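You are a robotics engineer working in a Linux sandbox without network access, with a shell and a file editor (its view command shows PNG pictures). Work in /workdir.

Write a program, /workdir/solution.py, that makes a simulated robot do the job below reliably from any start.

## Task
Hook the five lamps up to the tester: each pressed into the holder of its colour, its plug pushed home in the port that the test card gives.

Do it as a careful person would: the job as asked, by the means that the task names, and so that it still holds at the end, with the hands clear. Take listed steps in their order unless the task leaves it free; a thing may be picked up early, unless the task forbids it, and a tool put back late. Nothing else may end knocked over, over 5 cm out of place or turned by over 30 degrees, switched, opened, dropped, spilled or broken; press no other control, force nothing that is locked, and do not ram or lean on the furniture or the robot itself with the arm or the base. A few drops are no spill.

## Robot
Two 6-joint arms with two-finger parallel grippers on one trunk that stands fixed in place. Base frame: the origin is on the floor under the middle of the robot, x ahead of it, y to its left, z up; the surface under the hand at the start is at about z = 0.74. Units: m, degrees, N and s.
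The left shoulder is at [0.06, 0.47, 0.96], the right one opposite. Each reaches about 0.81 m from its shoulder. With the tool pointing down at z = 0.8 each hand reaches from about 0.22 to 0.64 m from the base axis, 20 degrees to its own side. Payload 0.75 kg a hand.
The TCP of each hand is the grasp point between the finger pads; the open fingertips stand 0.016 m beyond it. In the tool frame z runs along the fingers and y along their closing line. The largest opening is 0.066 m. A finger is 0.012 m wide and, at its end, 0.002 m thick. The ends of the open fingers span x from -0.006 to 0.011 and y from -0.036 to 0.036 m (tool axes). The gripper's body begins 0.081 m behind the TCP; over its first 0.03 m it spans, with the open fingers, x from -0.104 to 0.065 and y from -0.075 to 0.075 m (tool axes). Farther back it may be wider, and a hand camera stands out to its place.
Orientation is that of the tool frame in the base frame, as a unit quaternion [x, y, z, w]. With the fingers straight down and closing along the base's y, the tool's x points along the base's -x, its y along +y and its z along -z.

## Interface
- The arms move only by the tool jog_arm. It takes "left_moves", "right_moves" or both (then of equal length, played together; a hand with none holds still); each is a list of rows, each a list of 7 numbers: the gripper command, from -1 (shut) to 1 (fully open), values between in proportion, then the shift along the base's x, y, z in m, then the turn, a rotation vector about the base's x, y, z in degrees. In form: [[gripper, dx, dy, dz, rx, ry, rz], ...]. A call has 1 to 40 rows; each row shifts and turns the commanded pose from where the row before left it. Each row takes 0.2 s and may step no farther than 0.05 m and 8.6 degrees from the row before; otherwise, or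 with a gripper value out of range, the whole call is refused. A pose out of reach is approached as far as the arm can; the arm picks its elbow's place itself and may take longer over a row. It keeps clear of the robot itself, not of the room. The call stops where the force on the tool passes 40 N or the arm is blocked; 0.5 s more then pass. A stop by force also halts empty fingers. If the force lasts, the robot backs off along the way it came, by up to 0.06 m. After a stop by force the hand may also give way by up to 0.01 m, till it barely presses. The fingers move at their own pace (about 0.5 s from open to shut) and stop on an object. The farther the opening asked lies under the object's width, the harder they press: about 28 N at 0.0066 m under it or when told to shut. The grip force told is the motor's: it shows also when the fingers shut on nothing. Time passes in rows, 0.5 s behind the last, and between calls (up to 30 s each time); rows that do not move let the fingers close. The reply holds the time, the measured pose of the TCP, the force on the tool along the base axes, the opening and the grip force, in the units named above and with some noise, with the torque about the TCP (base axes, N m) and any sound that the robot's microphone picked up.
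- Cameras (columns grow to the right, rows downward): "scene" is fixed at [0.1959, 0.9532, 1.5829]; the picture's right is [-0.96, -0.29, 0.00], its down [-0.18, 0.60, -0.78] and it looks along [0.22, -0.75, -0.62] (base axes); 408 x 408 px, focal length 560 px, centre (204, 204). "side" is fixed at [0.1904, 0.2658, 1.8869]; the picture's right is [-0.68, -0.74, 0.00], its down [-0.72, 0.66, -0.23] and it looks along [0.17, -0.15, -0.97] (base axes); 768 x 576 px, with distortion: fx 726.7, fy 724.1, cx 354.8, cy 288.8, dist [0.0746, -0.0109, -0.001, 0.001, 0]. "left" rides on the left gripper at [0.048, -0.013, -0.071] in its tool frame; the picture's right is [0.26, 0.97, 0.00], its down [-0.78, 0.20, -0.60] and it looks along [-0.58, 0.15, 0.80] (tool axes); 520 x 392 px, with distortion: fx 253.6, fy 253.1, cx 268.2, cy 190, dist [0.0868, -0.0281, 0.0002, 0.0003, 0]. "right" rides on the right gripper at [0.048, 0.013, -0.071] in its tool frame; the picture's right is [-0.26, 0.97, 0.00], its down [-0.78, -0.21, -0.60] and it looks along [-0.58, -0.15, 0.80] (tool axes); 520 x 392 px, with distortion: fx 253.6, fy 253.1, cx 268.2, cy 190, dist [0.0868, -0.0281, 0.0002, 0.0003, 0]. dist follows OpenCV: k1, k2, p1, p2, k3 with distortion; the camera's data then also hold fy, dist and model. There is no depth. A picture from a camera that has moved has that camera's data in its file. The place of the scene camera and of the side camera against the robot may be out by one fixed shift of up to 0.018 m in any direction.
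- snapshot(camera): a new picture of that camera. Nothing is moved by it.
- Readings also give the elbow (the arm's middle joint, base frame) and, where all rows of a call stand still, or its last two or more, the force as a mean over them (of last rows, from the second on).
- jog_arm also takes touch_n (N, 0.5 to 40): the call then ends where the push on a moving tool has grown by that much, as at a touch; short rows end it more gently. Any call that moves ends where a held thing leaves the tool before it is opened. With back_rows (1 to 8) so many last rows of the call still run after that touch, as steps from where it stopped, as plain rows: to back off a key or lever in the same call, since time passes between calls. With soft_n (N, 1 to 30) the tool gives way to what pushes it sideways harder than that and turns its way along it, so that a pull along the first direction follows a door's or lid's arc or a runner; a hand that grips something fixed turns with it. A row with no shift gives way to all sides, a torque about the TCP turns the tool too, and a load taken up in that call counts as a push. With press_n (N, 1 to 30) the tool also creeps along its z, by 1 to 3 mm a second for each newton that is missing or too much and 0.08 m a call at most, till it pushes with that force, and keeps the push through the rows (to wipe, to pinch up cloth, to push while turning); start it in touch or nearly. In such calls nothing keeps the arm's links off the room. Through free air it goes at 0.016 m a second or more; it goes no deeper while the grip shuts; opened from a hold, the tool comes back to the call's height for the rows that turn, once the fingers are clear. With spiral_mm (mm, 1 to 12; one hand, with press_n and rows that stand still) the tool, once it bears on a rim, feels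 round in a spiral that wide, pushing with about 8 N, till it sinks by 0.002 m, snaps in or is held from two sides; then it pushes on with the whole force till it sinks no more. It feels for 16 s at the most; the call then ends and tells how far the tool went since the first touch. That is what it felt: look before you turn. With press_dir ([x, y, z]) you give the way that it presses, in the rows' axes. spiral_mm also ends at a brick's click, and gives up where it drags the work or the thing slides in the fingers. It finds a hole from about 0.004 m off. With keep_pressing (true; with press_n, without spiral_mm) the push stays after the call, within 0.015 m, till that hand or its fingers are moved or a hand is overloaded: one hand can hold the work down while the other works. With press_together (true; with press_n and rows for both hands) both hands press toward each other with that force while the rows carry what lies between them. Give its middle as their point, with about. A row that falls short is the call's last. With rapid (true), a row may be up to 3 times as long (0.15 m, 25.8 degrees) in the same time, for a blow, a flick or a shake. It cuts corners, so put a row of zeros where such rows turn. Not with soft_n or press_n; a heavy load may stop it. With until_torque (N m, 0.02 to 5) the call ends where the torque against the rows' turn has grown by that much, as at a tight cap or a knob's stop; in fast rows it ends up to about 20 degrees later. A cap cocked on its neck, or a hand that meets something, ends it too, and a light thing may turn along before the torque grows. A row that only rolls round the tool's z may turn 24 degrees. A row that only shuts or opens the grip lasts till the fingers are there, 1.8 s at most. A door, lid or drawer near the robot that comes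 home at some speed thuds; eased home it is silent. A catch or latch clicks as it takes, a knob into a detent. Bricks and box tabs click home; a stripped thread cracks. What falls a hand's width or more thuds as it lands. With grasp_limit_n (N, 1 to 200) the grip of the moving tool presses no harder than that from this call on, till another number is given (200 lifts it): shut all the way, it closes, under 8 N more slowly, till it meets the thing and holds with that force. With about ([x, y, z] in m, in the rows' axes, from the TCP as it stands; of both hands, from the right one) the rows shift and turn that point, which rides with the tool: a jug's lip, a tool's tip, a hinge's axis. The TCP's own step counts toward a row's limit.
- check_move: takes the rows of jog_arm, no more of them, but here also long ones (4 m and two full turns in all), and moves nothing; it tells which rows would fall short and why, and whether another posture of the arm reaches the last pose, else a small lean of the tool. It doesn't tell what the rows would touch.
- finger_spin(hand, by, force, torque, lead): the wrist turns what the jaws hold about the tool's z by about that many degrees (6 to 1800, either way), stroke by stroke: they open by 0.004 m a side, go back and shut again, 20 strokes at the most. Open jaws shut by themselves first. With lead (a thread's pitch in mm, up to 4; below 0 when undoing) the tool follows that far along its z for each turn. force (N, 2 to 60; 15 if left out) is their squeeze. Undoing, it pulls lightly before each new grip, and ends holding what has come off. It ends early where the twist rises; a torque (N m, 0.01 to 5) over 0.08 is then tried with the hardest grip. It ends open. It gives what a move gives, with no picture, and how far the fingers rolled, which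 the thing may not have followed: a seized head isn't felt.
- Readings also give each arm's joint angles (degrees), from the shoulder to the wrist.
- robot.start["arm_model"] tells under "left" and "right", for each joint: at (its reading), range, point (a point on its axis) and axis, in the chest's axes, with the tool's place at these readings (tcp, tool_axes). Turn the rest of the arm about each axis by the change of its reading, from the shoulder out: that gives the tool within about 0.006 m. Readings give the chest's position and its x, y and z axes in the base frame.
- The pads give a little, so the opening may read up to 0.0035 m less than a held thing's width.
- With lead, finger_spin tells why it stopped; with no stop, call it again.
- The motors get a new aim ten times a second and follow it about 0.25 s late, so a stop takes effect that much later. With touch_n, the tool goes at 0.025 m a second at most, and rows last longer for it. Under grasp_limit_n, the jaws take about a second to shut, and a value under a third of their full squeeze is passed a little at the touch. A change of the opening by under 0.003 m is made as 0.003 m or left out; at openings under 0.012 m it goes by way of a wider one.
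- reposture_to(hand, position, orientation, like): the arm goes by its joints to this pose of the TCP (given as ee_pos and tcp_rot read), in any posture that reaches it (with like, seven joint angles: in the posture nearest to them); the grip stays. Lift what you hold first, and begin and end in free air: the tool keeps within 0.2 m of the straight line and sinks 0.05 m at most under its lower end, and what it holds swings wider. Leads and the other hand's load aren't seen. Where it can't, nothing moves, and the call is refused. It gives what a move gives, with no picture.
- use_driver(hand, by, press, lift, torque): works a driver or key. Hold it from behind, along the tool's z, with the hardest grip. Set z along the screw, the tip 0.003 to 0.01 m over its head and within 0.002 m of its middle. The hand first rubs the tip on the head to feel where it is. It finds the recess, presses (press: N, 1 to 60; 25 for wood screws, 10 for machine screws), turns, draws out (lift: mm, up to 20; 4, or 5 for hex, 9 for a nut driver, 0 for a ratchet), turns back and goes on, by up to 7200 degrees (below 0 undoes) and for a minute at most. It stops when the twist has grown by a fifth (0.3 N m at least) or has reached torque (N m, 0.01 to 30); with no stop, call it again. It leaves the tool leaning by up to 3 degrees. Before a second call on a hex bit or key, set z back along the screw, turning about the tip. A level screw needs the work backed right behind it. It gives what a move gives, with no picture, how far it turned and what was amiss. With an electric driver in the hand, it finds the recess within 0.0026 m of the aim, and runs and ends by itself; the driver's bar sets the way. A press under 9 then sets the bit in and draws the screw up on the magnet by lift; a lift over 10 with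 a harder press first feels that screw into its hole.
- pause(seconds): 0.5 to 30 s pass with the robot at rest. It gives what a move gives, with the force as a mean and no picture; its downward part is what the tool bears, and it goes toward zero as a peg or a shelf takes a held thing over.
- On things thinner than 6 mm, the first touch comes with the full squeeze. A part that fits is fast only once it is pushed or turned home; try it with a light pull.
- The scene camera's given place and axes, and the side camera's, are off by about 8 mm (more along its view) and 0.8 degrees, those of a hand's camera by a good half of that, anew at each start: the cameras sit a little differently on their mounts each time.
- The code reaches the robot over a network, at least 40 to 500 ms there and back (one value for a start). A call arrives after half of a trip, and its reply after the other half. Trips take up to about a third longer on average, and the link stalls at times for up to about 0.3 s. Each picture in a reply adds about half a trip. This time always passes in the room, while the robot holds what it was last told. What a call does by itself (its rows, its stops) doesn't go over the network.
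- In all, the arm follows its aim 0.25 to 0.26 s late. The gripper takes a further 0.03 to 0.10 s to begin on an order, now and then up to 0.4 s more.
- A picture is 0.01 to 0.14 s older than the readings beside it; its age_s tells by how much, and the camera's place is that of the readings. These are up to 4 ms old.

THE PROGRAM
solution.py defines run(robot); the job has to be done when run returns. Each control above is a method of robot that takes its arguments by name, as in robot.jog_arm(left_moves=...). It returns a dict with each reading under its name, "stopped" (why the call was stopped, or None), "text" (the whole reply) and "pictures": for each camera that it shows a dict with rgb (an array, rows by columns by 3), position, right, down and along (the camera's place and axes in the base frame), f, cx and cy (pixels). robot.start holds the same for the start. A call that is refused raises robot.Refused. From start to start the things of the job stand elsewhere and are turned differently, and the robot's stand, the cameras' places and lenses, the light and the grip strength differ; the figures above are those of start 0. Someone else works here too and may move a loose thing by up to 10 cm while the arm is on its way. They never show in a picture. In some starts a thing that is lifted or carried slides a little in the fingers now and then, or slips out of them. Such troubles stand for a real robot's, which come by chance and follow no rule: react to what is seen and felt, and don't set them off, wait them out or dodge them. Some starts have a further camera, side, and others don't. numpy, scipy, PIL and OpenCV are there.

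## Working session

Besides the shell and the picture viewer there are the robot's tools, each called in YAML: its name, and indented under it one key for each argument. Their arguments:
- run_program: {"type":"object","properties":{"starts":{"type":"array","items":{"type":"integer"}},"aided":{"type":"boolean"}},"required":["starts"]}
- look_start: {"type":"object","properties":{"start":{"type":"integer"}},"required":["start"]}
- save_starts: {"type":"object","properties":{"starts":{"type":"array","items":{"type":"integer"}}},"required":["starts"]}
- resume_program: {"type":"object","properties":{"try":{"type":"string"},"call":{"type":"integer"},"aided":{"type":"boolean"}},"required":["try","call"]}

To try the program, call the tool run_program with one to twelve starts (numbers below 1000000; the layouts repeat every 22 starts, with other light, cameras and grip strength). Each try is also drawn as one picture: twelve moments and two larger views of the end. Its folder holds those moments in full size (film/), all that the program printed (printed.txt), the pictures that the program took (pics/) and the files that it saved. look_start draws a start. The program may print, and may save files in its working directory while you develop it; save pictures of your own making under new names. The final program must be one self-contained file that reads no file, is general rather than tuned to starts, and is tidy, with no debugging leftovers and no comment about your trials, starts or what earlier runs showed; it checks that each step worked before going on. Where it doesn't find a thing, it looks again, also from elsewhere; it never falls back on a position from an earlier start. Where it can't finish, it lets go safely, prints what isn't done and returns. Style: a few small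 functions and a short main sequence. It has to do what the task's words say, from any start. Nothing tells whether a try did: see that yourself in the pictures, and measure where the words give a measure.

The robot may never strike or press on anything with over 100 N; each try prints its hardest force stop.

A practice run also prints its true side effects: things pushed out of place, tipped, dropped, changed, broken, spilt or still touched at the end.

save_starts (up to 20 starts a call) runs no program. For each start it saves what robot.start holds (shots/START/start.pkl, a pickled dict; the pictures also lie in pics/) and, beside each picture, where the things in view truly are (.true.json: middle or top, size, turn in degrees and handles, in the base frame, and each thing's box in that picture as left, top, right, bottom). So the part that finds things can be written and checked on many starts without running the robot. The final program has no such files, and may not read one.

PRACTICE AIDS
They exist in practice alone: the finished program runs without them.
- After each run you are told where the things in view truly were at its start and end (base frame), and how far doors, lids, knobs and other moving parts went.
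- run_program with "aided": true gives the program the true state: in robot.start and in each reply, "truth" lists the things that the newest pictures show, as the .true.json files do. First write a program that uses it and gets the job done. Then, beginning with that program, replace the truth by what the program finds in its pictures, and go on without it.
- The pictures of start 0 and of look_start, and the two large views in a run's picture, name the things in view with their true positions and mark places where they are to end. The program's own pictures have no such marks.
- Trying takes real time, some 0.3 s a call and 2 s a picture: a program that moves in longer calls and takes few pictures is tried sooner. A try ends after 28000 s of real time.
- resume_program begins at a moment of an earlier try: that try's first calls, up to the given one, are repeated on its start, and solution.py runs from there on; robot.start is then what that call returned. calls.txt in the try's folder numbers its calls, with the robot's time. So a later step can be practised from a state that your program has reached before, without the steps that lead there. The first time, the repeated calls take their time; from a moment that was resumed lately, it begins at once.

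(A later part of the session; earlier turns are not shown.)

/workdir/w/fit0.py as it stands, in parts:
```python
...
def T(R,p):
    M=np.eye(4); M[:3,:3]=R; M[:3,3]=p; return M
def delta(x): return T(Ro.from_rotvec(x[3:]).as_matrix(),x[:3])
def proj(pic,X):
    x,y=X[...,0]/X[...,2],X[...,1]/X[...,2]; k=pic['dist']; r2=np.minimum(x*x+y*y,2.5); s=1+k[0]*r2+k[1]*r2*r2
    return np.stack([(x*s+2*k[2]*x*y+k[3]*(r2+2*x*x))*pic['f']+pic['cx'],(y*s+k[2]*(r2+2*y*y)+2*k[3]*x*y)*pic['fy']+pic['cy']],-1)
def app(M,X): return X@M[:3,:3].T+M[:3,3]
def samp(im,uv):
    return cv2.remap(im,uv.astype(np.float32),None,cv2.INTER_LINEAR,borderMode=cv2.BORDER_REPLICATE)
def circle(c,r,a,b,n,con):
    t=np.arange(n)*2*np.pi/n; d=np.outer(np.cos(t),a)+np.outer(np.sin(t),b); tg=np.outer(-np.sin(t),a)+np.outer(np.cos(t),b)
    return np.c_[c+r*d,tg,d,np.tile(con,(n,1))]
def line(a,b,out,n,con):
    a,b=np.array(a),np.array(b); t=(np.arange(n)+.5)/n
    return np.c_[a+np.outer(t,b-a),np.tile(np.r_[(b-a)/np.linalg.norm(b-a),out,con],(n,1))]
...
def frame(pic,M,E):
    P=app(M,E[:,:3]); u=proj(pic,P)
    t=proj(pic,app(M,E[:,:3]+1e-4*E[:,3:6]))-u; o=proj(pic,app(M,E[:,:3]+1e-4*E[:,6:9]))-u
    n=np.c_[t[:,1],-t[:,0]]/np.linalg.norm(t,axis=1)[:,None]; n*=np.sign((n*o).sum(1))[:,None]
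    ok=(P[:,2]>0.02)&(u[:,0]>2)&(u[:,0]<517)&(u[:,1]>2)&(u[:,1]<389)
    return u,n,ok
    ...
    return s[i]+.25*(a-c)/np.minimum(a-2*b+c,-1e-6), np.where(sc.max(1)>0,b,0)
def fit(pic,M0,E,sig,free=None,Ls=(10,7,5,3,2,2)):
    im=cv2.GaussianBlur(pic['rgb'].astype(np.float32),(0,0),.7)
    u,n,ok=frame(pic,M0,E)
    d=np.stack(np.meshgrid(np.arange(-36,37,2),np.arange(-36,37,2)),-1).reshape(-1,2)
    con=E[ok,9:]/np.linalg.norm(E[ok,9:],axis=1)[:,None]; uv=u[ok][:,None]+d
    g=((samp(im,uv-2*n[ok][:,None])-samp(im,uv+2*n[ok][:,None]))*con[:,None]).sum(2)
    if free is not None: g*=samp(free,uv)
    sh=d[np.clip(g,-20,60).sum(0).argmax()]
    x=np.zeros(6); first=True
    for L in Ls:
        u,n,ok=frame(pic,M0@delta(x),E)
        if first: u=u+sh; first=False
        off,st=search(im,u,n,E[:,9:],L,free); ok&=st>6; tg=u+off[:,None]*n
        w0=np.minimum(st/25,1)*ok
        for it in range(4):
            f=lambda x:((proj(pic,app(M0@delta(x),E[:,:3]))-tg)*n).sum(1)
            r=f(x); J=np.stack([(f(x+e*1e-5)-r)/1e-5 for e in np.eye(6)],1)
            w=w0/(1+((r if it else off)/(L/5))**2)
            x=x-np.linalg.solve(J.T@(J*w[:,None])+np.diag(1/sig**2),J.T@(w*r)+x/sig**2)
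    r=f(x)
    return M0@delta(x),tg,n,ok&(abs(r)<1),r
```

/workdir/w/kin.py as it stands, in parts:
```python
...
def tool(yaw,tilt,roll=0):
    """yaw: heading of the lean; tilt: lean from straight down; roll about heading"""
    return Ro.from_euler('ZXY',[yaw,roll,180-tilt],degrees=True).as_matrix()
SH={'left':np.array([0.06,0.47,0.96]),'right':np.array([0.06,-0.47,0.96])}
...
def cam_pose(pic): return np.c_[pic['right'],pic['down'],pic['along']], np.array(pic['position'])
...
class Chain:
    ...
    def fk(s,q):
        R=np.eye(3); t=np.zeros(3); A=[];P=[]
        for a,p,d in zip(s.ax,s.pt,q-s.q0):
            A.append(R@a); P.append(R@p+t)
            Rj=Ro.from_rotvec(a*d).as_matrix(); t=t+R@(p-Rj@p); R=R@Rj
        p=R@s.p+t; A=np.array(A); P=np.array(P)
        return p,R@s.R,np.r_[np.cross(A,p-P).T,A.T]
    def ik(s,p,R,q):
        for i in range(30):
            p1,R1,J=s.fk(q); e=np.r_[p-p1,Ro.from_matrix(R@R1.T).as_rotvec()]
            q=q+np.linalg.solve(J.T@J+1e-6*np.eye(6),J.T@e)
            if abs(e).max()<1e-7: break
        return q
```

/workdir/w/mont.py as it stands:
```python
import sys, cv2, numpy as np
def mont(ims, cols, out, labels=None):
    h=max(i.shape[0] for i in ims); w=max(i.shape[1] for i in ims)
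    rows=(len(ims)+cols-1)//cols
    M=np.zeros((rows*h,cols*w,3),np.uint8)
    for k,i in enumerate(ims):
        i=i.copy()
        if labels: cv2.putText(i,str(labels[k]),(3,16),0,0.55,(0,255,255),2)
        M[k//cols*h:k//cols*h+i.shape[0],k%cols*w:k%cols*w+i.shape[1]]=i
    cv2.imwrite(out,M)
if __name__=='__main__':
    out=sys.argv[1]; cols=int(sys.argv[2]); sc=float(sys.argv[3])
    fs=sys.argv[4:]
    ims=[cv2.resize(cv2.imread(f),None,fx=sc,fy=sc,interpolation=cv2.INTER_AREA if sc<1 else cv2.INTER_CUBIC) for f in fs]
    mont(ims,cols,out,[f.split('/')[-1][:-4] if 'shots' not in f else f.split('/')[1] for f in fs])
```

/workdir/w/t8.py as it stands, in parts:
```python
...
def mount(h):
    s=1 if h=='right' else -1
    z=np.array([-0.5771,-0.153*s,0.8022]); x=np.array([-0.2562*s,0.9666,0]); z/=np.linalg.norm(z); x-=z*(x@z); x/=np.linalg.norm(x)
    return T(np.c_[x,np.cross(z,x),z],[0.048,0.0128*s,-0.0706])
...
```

View /workdir/w/m2.png

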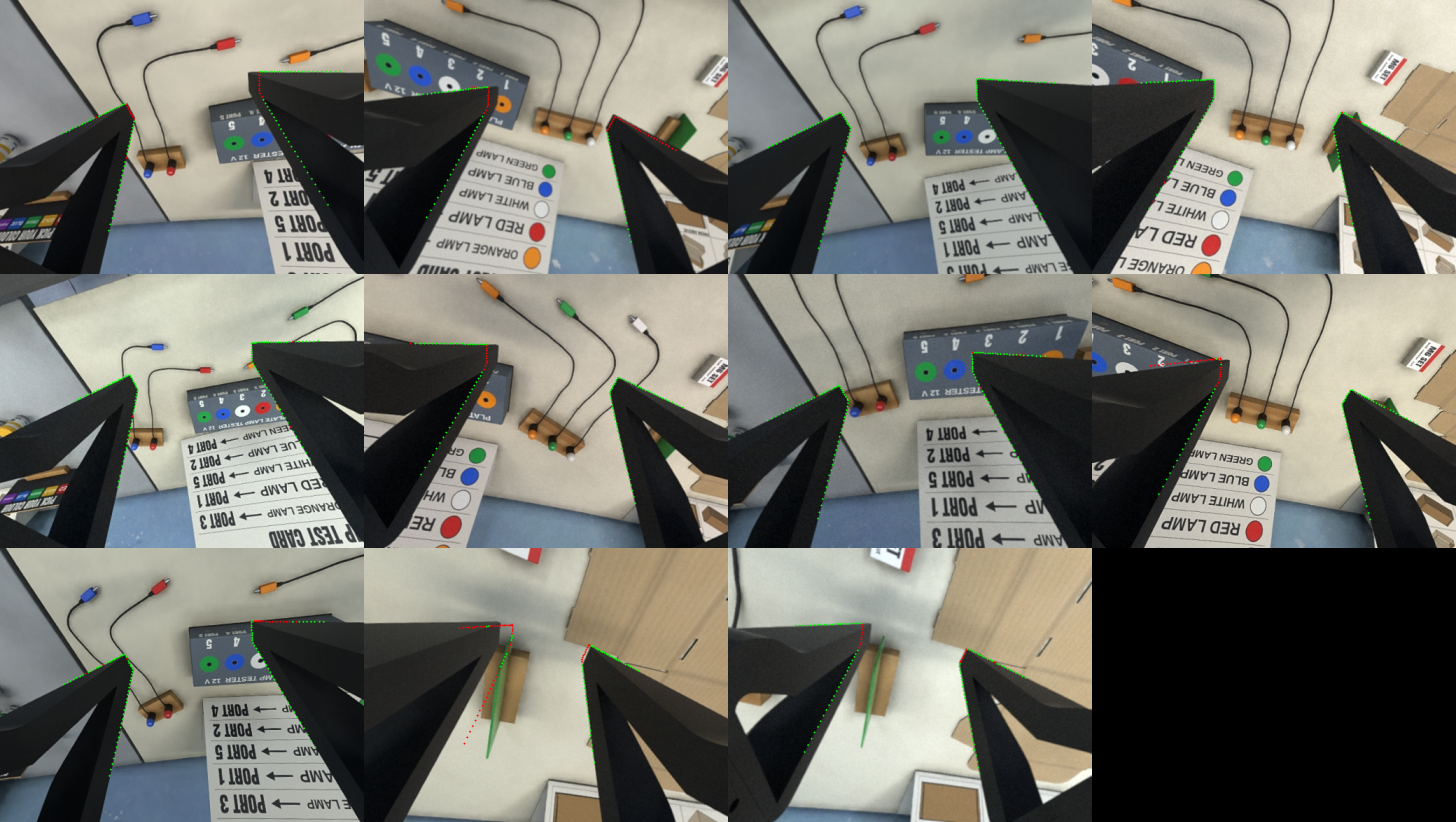

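```bash
cd /workdir; python3 - <<'E'
s=open('w/fit0.py').read()
a=s.index("    u,n,ok=frame(pic,M0,E)\n    d=np.stack"); b=s.index("    for L in Ls:")
s=s[:a]+'''    x=np.zeros(6); first=False; cov=np.diag(sig**2); rng=np.random.default_rng(0)
    lg=np.log(im+15)*60
    for d in (12,8,5,3,2):
        u,n,ok=frame(pic,M0@delta(x),E); con=E[ok,9:]/np.linalg.norm(E[ok,9:],axis=1)[:,None]
        xs=rng.multivariate_normal(x,cov,1000); P=np.einsum('kij,nj->kni',Ro.from_rotvec(xs[:,3:]).as_matrix(),E[ok,:3])+xs[:,None,:3]
        uv=proj(pic,app(M0,P))
        g=sum(np.clip(((samp(lg,uv-k*n[ok])-samp(lg,uv+k*n[ok]))*con).sum(2),-20,100) for k in (d,d/2,d/4))
        if free is not None: g*=samp(free,uv)
        best=xs[np.argsort(-g.sum(1))[:40]]; x=best[:15].mean(0); cov=np.cov(best.T)*1.5
'''+s[b:].replace('Ls=(10,7,5,3,2,2)','')
s=s.replace('Ls=(10,7,5,3,2,2)','Ls=(5,3,2,2)')
open('w/fit0.py','w').write(s)
E
time python3 w/t8.py
```

```text
[  7.41   0.99  16.4   -2.05   0.51  15.4    6.6   12.63 -20.46   6.37   0.    -1.05  -0.  ] [ 0.6  -0.07  0.34  0.31 -1.17  0.39 -0.04 -0.24 -0.25 -0.62 -2.96  0.41 -0.79 -0.77 -0.37 -1.07 -0.01 -1.83 -0.41 -0.05 -0.02  1.03  0.83  0.45 -1.23 -0.39 -0.49  0.5   0.61  2.54  0.   -0.31 -0.  ]
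[ 11.7    0.77  14.73   1.71   0.35  13.77   6.02  13.54 -18.52   5.32] 0.42419990341650116 [ 76  89  93  97  99 100 102 103 104 106 108 110 113]
[ 11.7    0.79  14.73   1.58   0.43  13.92   5.95  13.54 -18.03   5.01] 0.45153622466318405 [ 87 104 106 108 109 110 111 111 112 113 114 114 115]
[ 11.86   0.66  14.33   1.79   0.29  13.5    5.92  13.6  -18.     4.98] 0.42748401900754956 [ 85 103 105 108 109 110 110 111 112 113 113 114 115]
82 [ 3.39  0.68 -3.71 -0.02 -0.01 -0.01] [4.16 3.14 5.21 0.27 0.25 0.35] [11.95  7.66 14.    0.77  0.58  0.86]
(19, 'left') [-6.26  7.15  9.3   0.33 -0.01 -0.31]
(19, 'right') [ 3.62 -1.31 -1.85 -0.2   0.02  0.04]
(41, 'left') [ 0.47  2.02 -8.67  0.74  0.19  0.48]
(41, 'right') [ 6.    0.12 -7.02  0.4   0.47 -0.01]
real	0m39.898s
user	0m44.430s
sys	0m1.680s
```

View /workdir/w/m2.png

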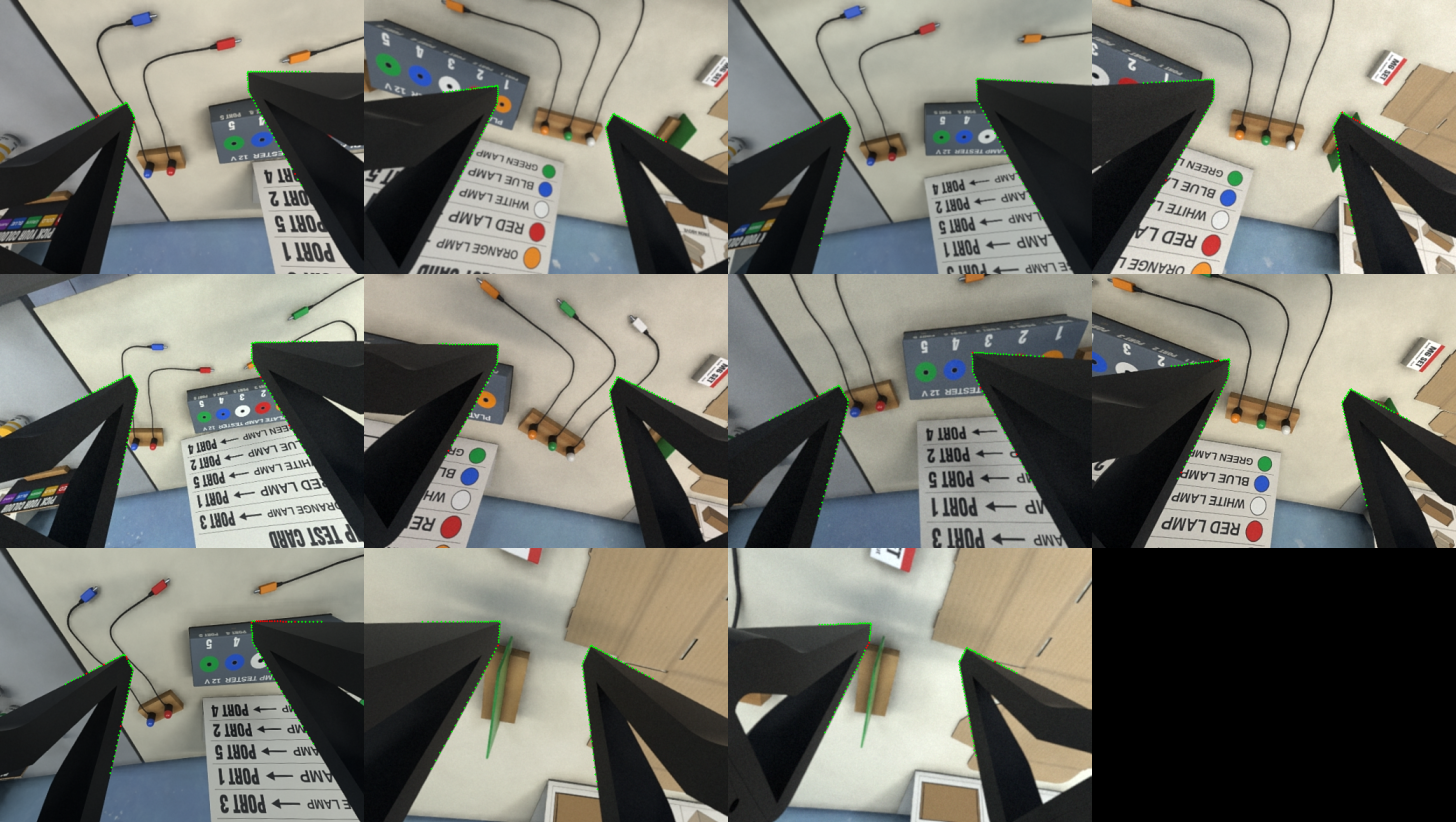

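```bash
cd /workdir
cat > w/t9.py <<'E'
import sys; sys.path.insert(0,'w')
import pickle
from fit0 import *
np.set_printoptions(precision=2,suppress=True,linewidth=200)
exec(open('w/t8.py').read().split("L=pickle")[0].split('linewidth=200)')[1])
W=T(Ro.from_euler('z',-12,degrees=True).as_matrix(),[0.504,-0.041,0.795])
out=pickle.load(open('w/fits.pkl','rb')); Ms=pickle.load(open('w/mounts.pkl','rb'))
S=pickle.load(open(f'shots/19/start.pkl','rb'))
for s in(19,41):
 for h in SH:
  C=Chain(S['arm_model'][h]); m=mount(h); x=Ms[s,h]-[.0034,0,-.0037,0,0,0]; mt=T(Ro.from_rotvec(x[3:]).as_matrix()@m[:3,:3],m[:3,3]+x[:3])
  qp=None; rows=[]; dr=np.zeros(6)
  for k,(M,tg,n,good,pic,r,c) in sorted(out.items()):
    if k[0]!=s or c!=h: continue
    Tr=T(*cam_pose(pic))@np.linalg.inv(m); Tt=W@np.linalg.inv(M)@np.linalg.inv(mt)
    q=C.ik(Tr[:3,3],Tr[:3,:3],np.radians(np.array(r[h+'_joint angles'])[C.k])); qt=C.ik(Tt[:3,3],Tt[:3,:3],q)
    if qp is not None: dr=np.clip(dr+np.degrees(q-qp),-1,1)
    qp=q
    if good.sum()>190:
        rows.append((q,qt-q,dr,Tr,Tt))
        if s==41 and h=='left': print(k[1],np.degrees(q).round(0),dr.round(1),np.degrees(qt-q))
  e=np.degrees([r[1] for r in rows]); print(s,h,len(e),'mean',e.mean(0),'std',e.std(0))
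  for j in range(6):
    A=np.array([[1,r[2][j],r[0][j]] for r in rows[3:]]); co=np.linalg.lstsq(A,e[3:,j],rcond=None)[0]; print('   j',j,co,(A@co-e[3:,j]).std().round(2),end='')
  print()
E
python3 w/t9.py
```

```text
19 left 21 mean [ 1.2  -1.15  1.17 -1.75 -1.09  2.12] std [0.19 0.88 1.71 0.83 1.47 0.76]
   j 0 [0.28 0.06 0.87] 0.18   j 1 [-0.77  0.18 -0.47] 0.92   j 2 [-1.41 -0.12  2.07] 1.75   j 3 [-1.03  0.1   1.7 ] 0.65   j 4 [-2.86 -0.01  1.73] 1.48   j 5 [ 2.13  0.4  -0.12] 0.75
19 right 26 mean [ 0.01 -0.54 -0.18  0.9   0.67  0.82] std [0.46 0.67 1.53 0.97 1.7  0.82]
   j 0 [-0.48  0.23  0.6 ] 0.39   j 1 [ 0.62  0.21 -1.77] 0.59   j 2 [ 2.78  0.64 -2.59] 1.23   j 3 [1.31 0.26 1.38] 0.72   j 4 [ 2.08 -0.01 -1.22] 1.58   j 5 [ 0.57 -0.25  0.3 ] 0.82
34 [50. 34. 81.  5. 46. -9.] [0. 0. 0. 0. 0. 0.] [ 1.79 -1.76  1.6  -3.76 -0.94  4.89]
35 [50. 34. 81.  5. 46. -9.] [-0.   0.  -0.3 -0.   0.4  0. ] [ 1.73 -1.78  1.71 -3.59 -1.15  4.69]
36 [ 50.  34.  81.   5.  46. -10.] [-0.   0.  -0.3  0.   0.3 -0.1] [ 1.76 -1.76  1.66 -3.65 -1.08  4.77]
39 [53. 32. 88. -6. 40. 16.] [ 1. -1.  1. -1. -1. -1.] [ 2.17 -1.32  1.1  -4.45 -0.25  6.09]
40 [ 64.  29.  89. -52.  47.  87.] [ 1. -1.  1. -1.  1.  1.] [ 1.66 -0.38  0.49 -2.37  0.18  3.37]
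41 [ 64.  29.  89. -52.  47.  87.] [ 1.  -1.   0.8 -1.   1.   1. ] [ 1.65 -0.39  0.5  -2.36  0.16  3.37]
42 [ 64.  29.  89. -52.  47.  87.] [ 1.  -1.   0.9 -1.   0.9  1. ] [ 1.64 -0.36  0.43 -2.29  0.15  3.29]
43 [53. 34. 85. -5. 32. 11.] [-1.  1. -1.  1. -1. -1.] [ 1.95 -1.45  1.42 -4.99 -0.68  6.1 ]
44 [ 54.  32.  85. -11.  36.  21.] [ 0.4 -0.7 -1.  -1.   1.   1. ] [ 1.94 -1.46  1.17 -4.13 -0.04  5.24]
46 [56. 46. 48. -2. 81. 25.] [-1.  1. -1.  1.  1. -1.] [ 1.46  0.65 -3.11 -1.99  2.55  2.99]
47 [56. 46. 47. -2. 82. 25.] [-1.  1. -1.  1.  1. -1.] [ 1.39  0.8  -3.32 -1.93  2.61  2.93]
48 [56. 46. 47. -2. 81. 25.] [-1.   1.  -0.8  1.   0.5 -1. ] [ 1.58  0.64 -2.92 -2.19  2.34  3.29]
49 [ 70.  48.  62. -46.  64.  91.] [ 1.  1.  1. -1. -1.  1.] [ 1.93  1.2  -2.49 -1.55  2.19  2.6 ]
50 [ 56.  34.  68. -24.  65.  64.] [-1.  -1.   1.   1.   0.5 -1. ] [ 1.64 -0.51  0.69 -2.87 -0.53  3.5 ]
52 [ 63.  46.  55. -19.  73.  73.] [ 1.  1. -1. -1.  1.  1.] [ 1.31 -1.63  1.32 -0.96 -0.53  1.84]
53 [ 63.  46.  54. -19.  73.  73.] [ 1.   1.  -1.  -0.9  1.   1. ] [ 1.29 -1.85  1.67 -0.94 -0.78  1.83]
54 [ 63.  46.  54. -19.  73.  73.] [ 1.   1.  -1.  -1.   0.7  1. ] [ 1.25 -1.77  1.56 -0.87 -0.73  1.76]
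55 [ 60.  39.  63. -14.  70.  59.] [-1. -1.  1.  1. -1. -1.] [ 0.99 -1.74  1.04 -0.66 -0.27  1.28]
56 [ 57.  39.  65. -20.  67.  68.] [-1.  -0.9  1.  -1.  -1.   1. ] [ 1.68 -0.24  0.19 -2.75 -0.23  3.46]
61 [ 56.  32.  93. -53.  23.  72.] [ 1. -1.  1. -1. -1.  1.] [ 1.55 -0.66  1.17 -5.35 -0.38  6.15]
62 [56. 22. 93. -8. 32. 14.] [ 1.  -1.   0.4  1.   1.  -1. ] [ 1.29 -1.35  2.03 -3.68 -2.45  3.92]
63 [ 66.  49.  49. -27.  65.  59.] [ 1.  1. -1. -1.  1.  1.] [ 1.67 -0.25  0.34 -2.99 -0.36  3.45]
67 [ 54.  29.  88. -25.  40.  49.] [ 1. -1.  1.  1.  1. -1.] [ 2.27 -0.49 -0.68 -3.16  2.17  4.65]
41 left 23 mean [ 1.63 -0.78  0.33 -2.76  0.08  3.72] std [0.3  0.93 1.63 1.29 1.32 1.38]
   j 0 [ 3.5   0.14 -1.86] 0.28   j 1 [-2.19 -0.1   2.37] 0.87   j 2 [-4.26 -0.45  3.59] 1.39   j 3 [-2.59 -0.06  0.11] 1.33   j 4 [-1.5  -0.02  1.77] 1.21   j 5 [ 5.49  0.45 -2.1 ] 1.21
41 right 27 mean [ 0.07 -0.49 -0.24  0.88  0.64  0.95] std [0.49 0.68 1.43 0.95 1.58 0.85]
   j 0 [-0.67  0.22  0.86] 0.41   j 1 [ 0.64  0.35 -1.77] 0.59   j 2 [ 2.54  0.77 -2.39] 1.2   j 3 [1.33 0.19 1.59] 0.78   j 4 [ 0.96 -0.26 -0.23] 1.56   j 5 [ 0.82 -0.02  0.13] 0.88
```

```bash
cd /workdir; cat > solution.py <<'E'
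import numpy as np, pickle, os, time, sys
sys.path.insert(0,'/workdir/w')
from kin import *
def run(robot):
    r0=robot.start
    cmd={h:(np.array(r0[h+'_ee_pos']),Ro.from_quat(r0[h+'_tcp_rot']).as_matrix()) for h in SH}
    log=[]; st={}
    def move(h,p,R,g=1,still=0):
        p0,R0=cmd[h]
        d=np.array(p)-p0; w=np.degrees(Ro.from_matrix(R@R0.T).as_rotvec())
        n=int(max(np.linalg.norm(d)/0.03,np.linalg.norm(w)/7))+1
        r=robot.jog_arm(**{h+'_moves':[[g,*(d/n),*(w/n)]]*n+[[g,0,0,0,0,0,0]]*still}); cmd[h]=(np.array(p),R)
        log.append((h,r,cmd[h]))
        return r
    for h,p,R in [('right',[0.40,-0.05,0.88],tool(0,25)),('right',[0.3,-0.25,0.85],tool(40,20)),('left',[0.5,0.05,0.88],tool(-40,30))]:
        if h=='left': move('right',[0.3,-0.4,1],tool(0,0))
        C=Chain(r0['arm_model'][h]); r=move(h,p,R)
        q=C.ik(np.array(p),R,np.radians(np.array(r[h+'_joint angles'])[C.k]))
        for sg in ([1,1,1,1,1,1],[1,-1,1,-1,1,-1]):
          for a in [2,0,-2,-1.7,-1.4,-1.1,-.8,-.5,-.2,.1,.4,.7,1,1.3,1.3,1.3,1,.5,0,-.5,-1,-1.1,-1.2,-1.3,-1.4]:
            move(h,*C.fk(q+np.radians(a)*np.array(sg))[:2])
    pickle.dump((r0,log),open('log.pkl','wb'))
E
cat > w/t10.py <<'E'
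import sys; sys.path.insert(0,'w')
import pickle,glob
from kin import *
import matplotlib; matplotlib.use('Agg'); import matplotlib.pyplot as plt
E
python3 w/t10.py
```

```text
Traceback (most recent call last):
  File "/workdir/w/t10.py", line 4, in <module>
    import matplotlib; matplotlib.use('Agg'); import matplotlib.pyplot as plt
    ^^^^^^^^^^^^^^^^^
ModuleNotFoundError: No module named 'matplotlib'
```

run_program:
  starts: [19,3]

```text
start 19: the program ran to its end; ended at 132 s after 154 calls; force stops 0; side effects: none; picture: runs/005_start19/film.png
truly, at the start (base frame, m): orange lamp lead middle [0.378, 0.119, 0.747]; orange plate lamp middle [0.514, 0.155, 0.774], turned -97.0 degrees; orange lamp plug middle [0.322, -0.025, 0.746], turned -98.0 degrees; red lamp lead middle [0.383, -0.247, 0.747]; red plate lamp middle [0.536, -0.272, 0.774], turned -90.0 degrees; red lamp plug middle [0.311, -0.126, 0.746], turned -97.0 degrees; white lamp lead middle [0.361, 0.275, 0.747]; white plate lamp middle [0.526, 0.264, 0.774], turned -97.0 degrees; white lamp plug middle [0.238, 0.206, 0.746], turned 56.0 degrees; blue lamp lead middle [0.37, -0.319, 0.747]; blue plate lamp middle [0.536, -0.327, 0.774], turned -90.0 degrees; blue lamp plug middle [0.256, -0.236, 0.746], turned 123.0 degrees; green lamp lead middle [0.365, 0.202, 0.747]; green plate lamp middle [0.52, 0.209, 0.774], turned -97.0 degrees; green lamp plug middle [0.28, 0.091, 0.746], turned -89.0 degrees; lamp tester middle [0.504, -0.041, 0.768], turned -102.0 degrees
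truly, at the end (base frame, m): orange lamp lead middle [0.378, 0.119, 0.747]; orange plate lamp middle [0.514, 0.155, 0.774], turned -97.0 degrees; orange lamp plug middle [0.322, -0.025, 0.746], turned -98.0 degrees; red lamp lead middle [0.383, -0.247, 0.747]; red plate lamp middle [0.536, -0.272, 0.774], turned -90.0 degrees; red lamp plug middle [0.311, -0.126, 0.746], turned -97.0 degrees; white lamp lead middle [0.361, 0.275, 0.747]; white plate lamp middle [0.526, 0.264, 0.774], turned -97.0 degrees; white lamp plug middle [0.238, 0.206, 0.746], turned 56.0 degrees; blue lamp lead middle [0.37, -0.319, 0.747]; blue plate lamp middle [0.536, -0.327, 0.774], turned -90.0 degrees; blue lamp plug middle [0.256, -0.236, 0.746], turned 123.0 degrees; green lamp lead middle [0.365, 0.202, 0.747]; green plate lamp middle [0.52, 0.209, 0.774], turned -97.0 degrees; green lamp plug middle [0.28, 0.091, 0.746], turned -89.0 degrees; lamp tester middle [0.504, -0.041, 0.768], turned -102.0 degrees

start 3: the program ran to its end; ended at 132 s after 154 calls; force stops 0; side effects: none; picture: runs/005_start3/film.png
truly, at the start (base frame, m): orange lamp lead middle [0.401, 0.196, 0.747]; orange plate lamp middle [0.527, 0.258, 0.774], turned -85.0 degrees; orange lamp plug middle [0.374, 0.044, 0.746], turned -87.0 degrees; red lamp lead middle [0.394, -0.197, 0.747]; red plate lamp middle [0.542, -0.242, 0.774], turned -98.0 degrees; red lamp plug middle [0.339, -0.068, 0.746], turned -105.0 degrees; white lamp lead middle [0.353, 0.346, 0.747]; white plate lamp middle [0.518, 0.367, 0.774], turned -85.0 degrees; white lamp plug middle [0.246, 0.254, 0.746], turned 67.0 degrees; blue lamp lead middle [0.371, -0.267, 0.747]; blue plate lamp middle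 [0.535, -0.297, 0.774], turned -98.0 degrees; blue lamp plug middle [0.27, -0.169, 0.746], turned 115.0 degrees; green lamp lead middle [0.372, 0.275, 0.747]; green plate lamp middle [0.522, 0.313, 0.774], turned -85.0 degrees; green lamp plug middle [0.31, 0.149, 0.746], turned -78.0 degrees; lamp tester middle [0.521, -0.002, 0.768], turned -107.0 degrees
truly, at the end (base frame, m): orange lamp lead middle [0.401, 0.196, 0.747]; orange plate lamp middle [0.527, 0.258, 0.774], turned -85.0 degrees; orange lamp plug middle [0.374, 0.044, 0.746], turned -87.0 degrees; red lamp lead middle [0.394, -0.197, 0.747]; red plate lamp middle [0.542, -0.242, 0.774], turned -98.0 degrees; red lamp plug middle [0.339, -0.068, 0.746], turned -105.0 degrees; white lamp lead middle [0.353, 0.346, 0.747]; white plate lamp middle [0.518, 0.367, 0.774], turned -85.0 degrees; white lamp plug middle [0.246, 0.254, 0.746], turned 67.0 degrees; blue lamp lead middle [0.371, -0.267, 0.747]; blue plate lamp middle [0.535, -0.297, 0.774], turned -98.0 degrees; blue lamp plug middle [0.27, -0.169, 0.746], turned 115.0 degrees; green lamp lead middle [0.372, 0.275, 0.747]; green plate lamp middle [0.522, 0.313, 0.774], turned -85.0 degrees; green lamp plug middle [0.31, 0.149, 0.746], turned -78.0 degrees; lamp tester middle [0.521, -0.002, 0.768], turned -107.0 degrees
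```

```bash
cd /workdir; cat > w/t10.py <<'E'
import sys; sys.path.insert(0,'w')
import pickle,glob,cv2
from kin import *
np.set_printoptions(precision=2,suppress=True,linewidth=200)
im=np.full((6*190,6*250,3),255,np.uint8)
for si,s in enumerate([19,3]):
  r0,log=pickle.load(open(f'runs/005_start{s}/log.pkl','rb'))
  print({h:(r0[h+'_ee_pos'],r0[h+'_tcp_rot']) for h in SH})
  segs=[log[1:51],log[52:102],log[104:154]]
  for k,seg in enumerate(segs):
    Q=[];QC=[]
    for h,r,cmd in seg:
        C=Chain(r0['arm_model'][h]); qr=np.radians(np.array(r[h+'_joint angles'])[C.k])
        Q.append(C.ik(np.array(r[h+'_ee_pos']),Ro.from_quat(r[h+'_tcp_rot']).as_matrix(),qr)); QC.append(C.ik(*cmd,qr))
    Q=np.degrees(Q);QC=np.degrees(QC); print(s,k,QC[1],'lag min',(QC-Q).min(0),'max',(QC-Q).max(0))
    for j in range(6):
        o=np.array([j*250+125,(si*3+k)*190+95]); f=lambda a,b:tuple((o+[a*45,-b*30]).astype(int).tolist())
        cv2.line(im,f(-2,-2),f(2,2),(200,200,200))
        for i in range(49):
            cv2.line(im,f(QC[i,j]-QC[1,j],Q[i,j]-QC[1,j]),f(QC[i+1,j]-QC[1,j],Q[i+1,j]-QC[1,j]),(255,0,0) if i<25 else (0,0,255)); cv2.circle(im,f(QC[i,j]-QC[1,j],Q[i,j]-QC[1,j]),2,(0,0,0))
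cv2.imwrite('w/m2.png',im)
E
python3 w/t10.py
```

```text
{'left': ([0.2692, 0.1073, 1.0671], [0.002, 1.0, 0.01, -0.006]), 'right': ([0.3872, -0.1527, 0.9683], [-0.003, 1.0, -0.009, -0.009])}
19 0 [ 58.67  33.48  79.33 -25.64  56.38  70.95] lag min [-0.53 -0.96 -1.98  0.12  0.12 -0.65] max [ 0.41  1.12 -0.35  0.94  1.06  0.41]
19 1 [ 43.19  -0.57 138.54  -2.89  22.12   5.63] lag min [ 0.04  0.43 -1.18 -4.83 -1.1   2.75] max [ 1.27  1.69  0.29 -2.39 -0.12  5.39]
19 2 [44.39 37.36 74.03 -3.49 38.79  6.48] lag min [ 0.13 -1.34 -2.   -2.62 -0.46  1.37] max [ 0.9   0.9  -0.34 -1.42  0.71  2.66]
{'left': ([0.3436, 0.2384, 1.0196], [0.002, 1.0, 0.007, -0.009]), 'right': ([0.3432, -0.0775, 1.0037], [-0.003, 1.0, -0.01, -0.007])}
3 0 [ 58.67  33.48  79.33 -25.65  56.38  70.96] lag min [-0.38 -0.7  -2.1  -0.38  0.23 -0.43] max [ 0.53  1.25 -0.73  0.58  1.13  0.75]
3 1 [ 43.17  -0.56 138.53  -2.88  22.13   5.6 ] lag min [ 0.36  0.53 -0.9  -5.04 -1.79  3.7 ] max [ 1.53  1.99  0.49 -3.   -0.81  5.69]
3 2 [44.39 37.35 74.02 -3.49 38.8   6.49] lag min [-0.12 -1.37 -2.31 -1.75  0.29  0.37] max [ 0.68  0.56 -0.52 -0.56  1.11  1.91]
```

View /workdir/w/m2.png

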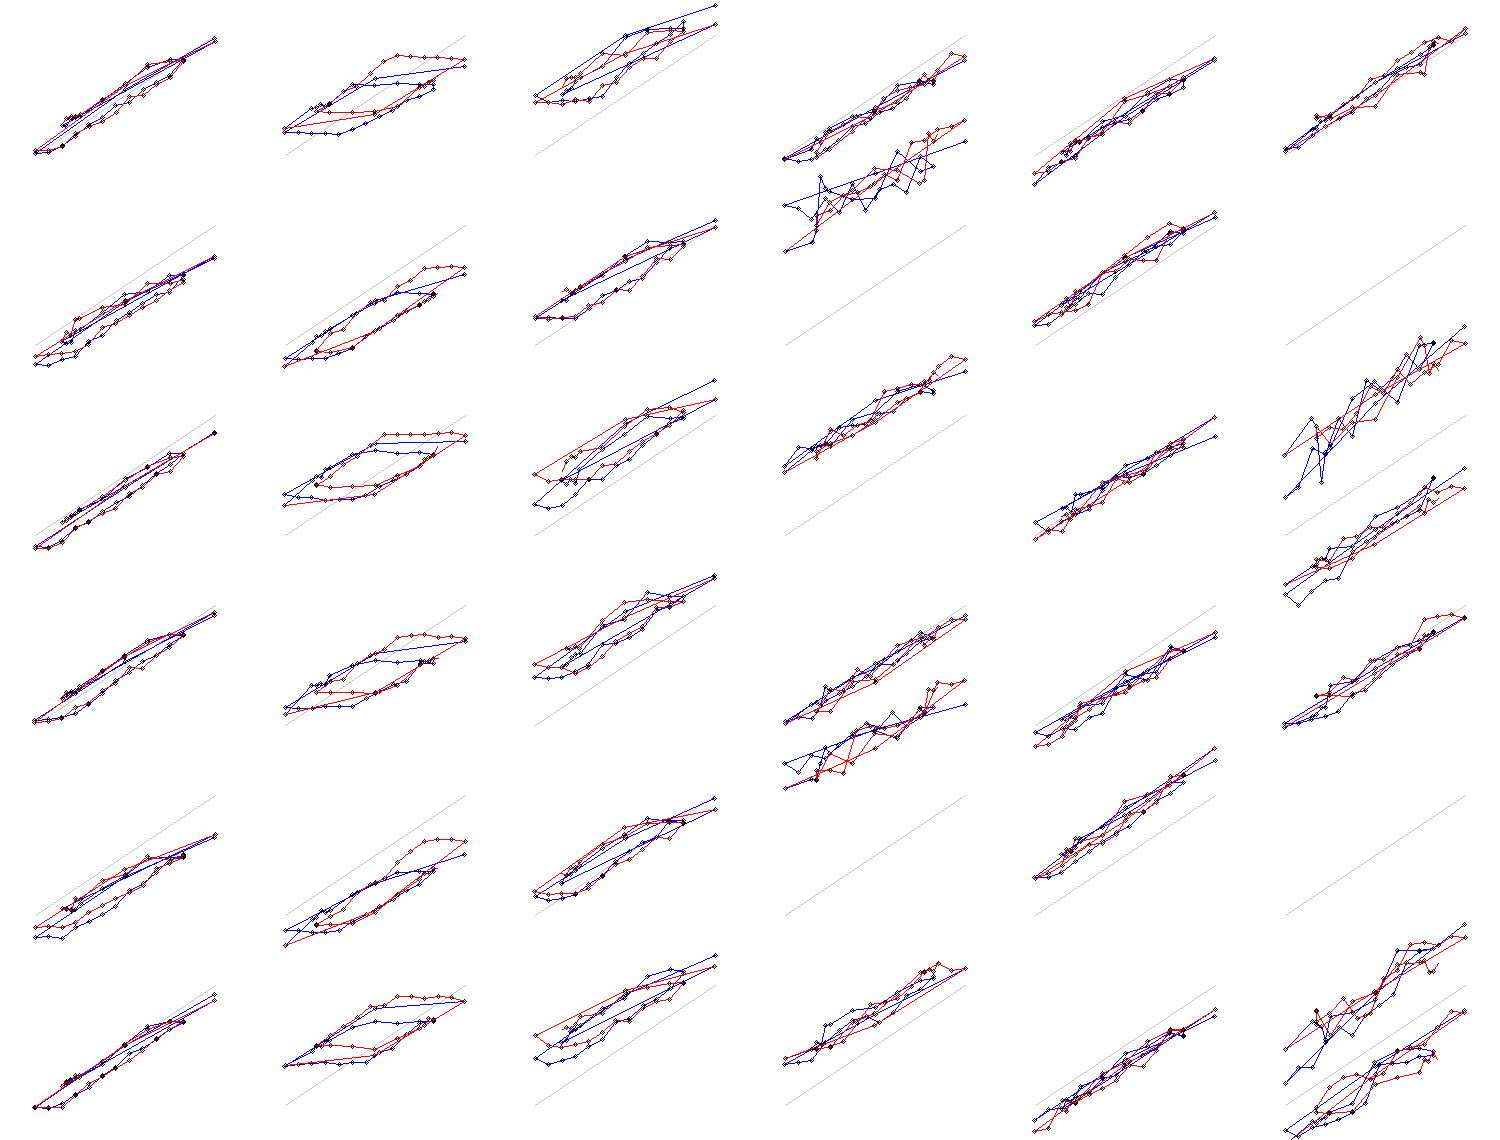

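```bash
cd /workdir; cat > w/t10.py <<'E'
import sys; sys.path.insert(0,'w')
import pickle,glob,cv2
from kin import *
np.set_printoptions(precision=2,suppress=True,linewidth=200)
for si,s in enumerate([19,3]):
  r0,log=pickle.load(open(f'runs/005_start{s}/log.pkl','rb'))
  segs=[log[1:51],log[52:102],log[104:154]]
  for k,seg in enumerate(segs):
    Q=[];QC=[];F=[];F2=[];E=[];QR=[]
    for h,r,cmd in seg:
        C=Chain(r0['arm_model'][h]); qr=np.radians(np.array(r[h+'_joint angles'])[C.k]); QR.append(qr)
        Q.append(C.ik(np.array(r[h+'_ee_pos']),Ro.from_quat(r[h+'_tcp_rot']).as_matrix(),qr)); QC.append(C.ik(*cmd,qr))
        J=C.fk(qr)[2]; F.append(J.T@np.r_[r[h+'_ft_force'],r[h+'_torque']]); F2.append(np.r_[r[h+'_ft_force'],r[h+'_torque']]); E.append(cmd[0]-r[h+'_ee_pos'])
    lag=np.degrees(np.array(QC)-Q); F=np.array(F); F2=np.array(F2); E=np.array(E)*1000
    o=''
    for j in range(3):
        A=np.c_[np.ones(50),F[:,j]]; c=np.linalg.lstsq(A,lag[:,j],rcond=None)[0]
        A2=np.c_[np.ones(50),F2]; c2=np.linalg.lstsq(A2,lag[:,j],rcond=None)[0]
        o+=f' | {c} {lag[:,j].std():.2f} {(A@c-lag[:,j]).std():.2f} {(A2@c2-lag[:,j]).std():.2f}'
    print(s,k,o, np.degrees(np.array(Q)-QR).std(0))
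    if s==19 and k==0:
        for i in range(50): print(np.degrees(QC[i]-QC[1])[:3],lag[i],F2[i,:3],E[i])
E
python3 w/t10.py
```

```text
19 0  | [0.   0.24] 0.30 0.27 0.13 | [ 0.19 -0.29] 0.73 0.56 0.12 | [-1.17 -0.15] 0.44 0.20 0.15 [0.03 0.04 0.07 0.07 0.08 0.08]
[2. 2. 2.] [ 0.1   1.04 -1.    0.84  0.84 -0.05] [1.3 1.6 2.7] [-2.01  1.62 -5.25]
[0. 0. 0.] [-0.18 -0.56 -1.98  0.42  0.71 -0.43] [-1.3 -0.1 -5.6] [ 5.4  6.7 15.3]
[-2. -2. -2.] [-0.03 -0.74 -1.98  0.12  0.97 -0.21] [-0.8 -0.4 -5.1] [ 4.65  5.35 18.09]
[-1.7 -1.7 -1.7] [ 0.21 -0.45 -1.44  0.52  0.71  0.05] [-1.9 -2.1 -3.5] [ 0.61  5.79 11.78]
[-1.4 -1.4 -1.4] [ 0.28 -0.11 -1.21  0.75  0.84 -0.05] [ 2.2  0.9 -1.3] [-1.35  4.86  6.72]
[-1.1 -1.1 -1.1] [ 0.28  0.18 -0.89  0.71  0.94 -0.06] [4.  3.5 1.1] [-2.44  2.95  2.01]
[-0.8 -0.8 -0.8] [ 0.18  0.51 -0.7   0.73  0.64 -0.03] [1.1 0.2 2. ] [-2.15  2.17 -2.04]
[-0.5 -0.5 -0.5] [ 0.25  0.66 -0.46  0.56  0.57  0.08] [2.6 1.6 2.5] [-2.99  1.52 -4.53]
[-0.2 -0.2 -0.2] [ 0.16  0.75 -0.79  0.75  0.73 -0.08] [ 1.2 -1.1  3. ] [-2.15  1.89 -3.87]
[0.1 0.1 0.1] [ 0.34  0.81 -0.94  0.68  0.9  -0.06] [-0.5 -2.1  1.7] [-3.13  2.89 -3.55]
[0.4 0.4 0.4] [ 0.21  0.9  -0.97  0.85  0.92 -0.29] [2.5 1.8 3.9] [-2.63  2.22 -4.38]
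[0.7 0.7 0.7] [ 0.28  0.88 -1.03  0.82  0.85 -0.23] [ 0.9 -0.4  3.5] [-2.84  3.07 -3.75]
[1. 1. 1.] [ 0.36  1.06 -1.01  0.56  0.98 -0.01] [1.6 2.3 3.3] [-3.17  2.56 -5.26]
[1.3 1.3 1.3] [ 0.13  1.12 -1.16  0.94  1.06 -0.37] [1.6 1.8 4.1] [-2.22  1.87 -5.4 ]
[1.3 1.3 1.3] [ 0.14  0.96 -0.91  0.83  0.81 -0.35] [1.9 1.8 4. ] [-2.32  1.67 -5.1 ]
[1.3 1.3 1.3] [ 0.14  0.96 -0.91  0.83  0.81 -0.35] [1.3 2.  4.1] [-2.32  1.67 -5.1 ]
[1. 1. 1.] [-0.19  0.66 -1.23  0.56  0.49 -0.34] [-4.9 -5.9  2. ] [ 2.23  2.66 -0.26]
[0.5 0.5 0.5] [-0.42  0.13 -1.69  0.18  0.43 -0.37] [-4.8 -5.3 -3.2] [6.64 3.98 7.59]
[ 0. -0.  0.] [-0.39 -0.33 -1.92  0.54  0.7  -0.42] [-1.  -2.7 -5. ] [ 6.3  5.  12.7]
[-0.5 -0.5 -0.5] [-0.3  -0.83 -1.44  0.22  0.4  -0.39] [-1.5 -1.4 -6.1] [ 5.81  4.42 15.47]
[-1. -1. -1.] [-0.27 -0.73 -1.58  0.12  0.59 -0.29] [-1.7 -1.4 -5.7] [ 5.86  4.04 15.49]
[-1.1 -1.1 -1.1] [-0.34 -0.72 -1.54  0.17  0.5  -0.26] [-1.  -0.7 -4.6] [ 6.16  3.75 15.21]
[-1.2 -1.2 -1.2] [-0.37 -0.88 -1.41  0.38  0.41 -0.31] [-0.7 -0.3 -5.7] [ 5.76  3.57 15.84]
[-1.3 -1.3 -1.3] [-0.26 -0.87 -1.45  0.15  0.71 -0.19] [ 0.4  0.7 -5. ] [ 5.26  3.17 16.08]
[-1.4 -1.4 -1.4] [-0.4  -0.96 -1.42  0.43  0.53 -0.24] [-0.3 -1.2 -6. ] [ 5.75  3.06 16.62]
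[ 2. -2.  2.] [ 0.22 -0.87 -0.35  0.14  0.78 -0.11] [ 7.6 11.9 -3.2] [-1.19  1.32  9.38]
[ 0. -0.  0.] [-0.31  0.66 -1.4   0.67  0.12  0.01] [ -6.2 -11.1   0.5] [3.8 3.8 0.8]
[-2.  2. -2.] [-0.16  0.81 -1.76  0.73  0.61 -0.2 ] [ -7.2 -10.1   0.3] [3.07 4.49 1.15]
[-1.7  1.7 -1.7] [ 0.15  0.48 -1.46  0.32  0.86 -0.08] [-4.6 -6.9 -0.5] [0.94 4.24 2.84]
[-1.4  1.4 -1.4] [ 0.31  0.14 -1.1   0.59  0.82 -0.51] [ 0.4 -1.8 -0.3] [-1.58  4.47  3.75]
[-1.1  1.1 -1.1] [ 0.2  -0.13 -0.95  0.76  1.   -0.64] [ 2.6  6.8 -1.2] [-1.58  3.08  5.26]
[-0.8  0.8 -0.8] [ 0.26 -0.49 -0.59  0.56  0.61 -0.62] [ 6.   8.6 -1.8] [-1.88  3.37  6.97]
[-0.5  0.5 -0.5] [ 0.38 -0.8  -0.8   0.36  0.83 -0.65] [ 8.6 12.3 -3. ] [-1.66  4.55 11.19]
[-0.2  0.2 -0.2] [ 0.39 -0.9  -0.62  0.33  0.72 -0.46] [ 7.4 10.5 -3.3] [-1.93  4.21 11.21]
[ 0.1 -0.1  0.1] [ 0.15 -0.82 -0.82  0.69  1.05 -0.61] [ 8.2 11.6 -3.1] [-0.98  2.74 10.94]
[ 0.4 -0.4  0.4] [ 0.4  -0.69 -0.83  0.33  0.96 -0.35] [ 6.7 10.3 -3.6] [-1.93  4.07 10.18]
[ 0.7 -0.7  0.7] [ 0.35 -0.8  -0.51  0.27  0.66 -0.37] [ 8.7 12.1 -3.4] [-1.95  3.37  9.62]
[ 1. -1.  1.] [ 0.41 -0.69 -0.77  0.21  0.97 -0.36] [ 7.9 11.9 -3.1] [-1.87  3.66  9.96]
[ 1.3 -1.3  1.3] [ 0.17 -0.74 -0.82  0.61  0.8  -0.52] [ 6.9 12.4 -3.1] [-0.87  3.42 10.21]
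[ 1.3 -1.3  1.3] [ 0.14 -0.75 -0.81  0.78  0.72 -0.63] [ 7.4 11.3 -2.9] [-0.97  3.62 10.11]
[ 1.3 -1.3  1.3] [ 0.14 -0.75 -0.81  0.78  0.72 -0.63] [ 7.8 12.1 -3.8] [-0.97  3.62 10.11]
[ 1. -1.  1.] [-0.11 -0.42 -1.15  0.82  0.73 -0.21] [ 2.5  4.8 -1.7] [1.33 3.36 8.86]
[ 0.5 -0.5  0.5] [-0.53  0.07 -1.57  0.72  0.47 -0.07] [-3.6 -5.4 -1.9] [5.7  3.   6.92]
[ 0. -0.  0.] [-0.32  0.53 -1.33  0.53  0.21  0.4 ] [ -6.1 -10.6  -0.4] [4.  3.2 1.7]
[-0.5  0.5 -0.5] [-0.36  0.88 -1.88  0.74  0.75 -0.17] [ -7.3 -11.8   1.3] [4.54 3.35 1.09]
[-1.  1. -1.] [-0.34  0.74 -1.73  0.51  0.53  0.24] [ -7.9 -10.7   0.4] [4.92 3.45 1.89]
[-1.1  1.1 -1.1] [-0.37  0.81 -1.7   0.4   0.41  0.41] [ -6.4 -11.2   1.2] [5.42 3.28 1.26]
[-1.2  1.2 -1.2] [-0.47  0.78 -1.8   0.73  0.69 -0.4 ] [-6.2 -9.7  1. ] [5.32 2.61 1.62]
[-1.3  1.3 -1.3] [-0.52  0.81 -1.84  0.84  0.57 -0.49] [ -7.9 -11.2   1.4] [5.62 2.94 1.48]
[-1.4  1.4 -1.4] [-0.45  0.76 -1.65  0.72  0.44 -0.32] [ -7.6 -11.2   1.3] [5.12 2.87 1.15]
19 1  | [ 0.76 -0.67] 0.33 0.23 0.12 | [ 1.17 -0.28] 0.47 0.34 0.12 | [-0.42 -0.19] 0.43 0.13 0.12 [0.05 0.04 0.05 0.14 0.07 0.17]
19 2  | [ 0.51 -0.31] 0.25 0.22 0.11 | [-0.09 -0.3 ] 0.76 0.55 0.12 | [-1.02 -0.16] 0.46 0.22 0.20 [0.03 0.04 0.07 0.08 0.09 0.09]
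3 0  | [0.08 0.09] 0.30 0.30 0.10 | [ 0.45 -0.32] 0.69 0.53 0.12 | [-1.28 -0.14] 0.40 0.21 0.16 [0.04 0.04 0.07 0.07 0.08 0.06]
3 1  | [ 0.96 -0.74] 0.38 0.23 0.11 | [ 1.38 -0.31] 0.47 0.33 0.15 | [-0.22 -0.21] 0.42 0.12 0.10 [0.06 0.04 0.05 0.17 0.08 0.22]
3 2  | [ 0.28 -0.33] 0.26 0.23 0.12 | [-0.28 -0.33] 0.74 0.54 0.08 | [-1.26 -0.18] 0.45 0.20 0.16 [0.04 0.04 0.06 0.08 0.08 0.1 ]
```

```bash
cd /workdir; python3 - <<'E'
s=open('w/t10.py').read()
s=s.replace("J=C.fk(qr)[2]; F.append(J.T@np.r_[r[h+'_ft_force'],r[h+'_torque']])","p,R,J=C.fk(qr); f=np.array(r[h+'_ft_force']); F.append(J.T@np.r_[f,np.cross(-0.2*R[:,2],f)])")
s=s.replace("{(A2@c2-lag[:,j]).std():.2f}'","{np.percentile(F[:,j],[10,90])}'").replace("if s==19 and k==0","if 0")
exec(s)
E
```

```text
19 0  | [-0.05 -0.47] 0.30 0.24 [-0.61  0.38] | [ 0.25 -0.37] 0.73 0.14 [-1.79  2.87] | [-1.13 -0.32] 0.44 0.22 [-1.06  1.66] [0.03 0.04 0.07 0.07 0.08 0.08]
19 1  | [ 0.77 -0.77] 0.33 0.24 [-0.43  0.35] | [ 1.23 -0.4 ] 0.47 0.14 [-1.02  1.63] | [-0.4  -0.34] 0.43 0.15 [-1.27  1.57] [0.05 0.04 0.05 0.14 0.07 0.17]
19 2  | [ 0.51 -0.3 ] 0.25 0.23 [-0.4   0.54] | [-0.01 -0.37] 0.76 0.13 [-1.67  3.11] | [-0.98 -0.34] 0.46 0.27 [-1.19  1.47] [0.03 0.04 0.07 0.08 0.09 0.09]
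3 0  | [ 0.08 -0.5 ] 0.30 0.21 [-0.48  0.59] | [ 0.54 -0.37] 0.69 0.14 [-1.54  2.89] | [-1.23 -0.32] 0.40 0.23 [-1.14  1.36] [0.04 0.04 0.07 0.07 0.08 0.06]
3 1  | [ 0.95 -0.86] 0.38 0.26 [-0.48  0.38] | [ 1.44 -0.4 ] 0.47 0.17 [-0.99  1.55] | [-0.21 -0.38] 0.42 0.15 [-1.06  1.27] [0.06 0.04 0.05 0.17 0.08 0.22]
3 2  | [ 0.27 -0.36] 0.26 0.23 [-0.49  0.35] | [-0.2  -0.37] 0.74 0.10 [-1.74  2.89] | [-1.22 -0.41] 0.45 0.24 [-1.05  1.16] [0.04 0.04 0.06 0.08 0.08 0.1 ]
```

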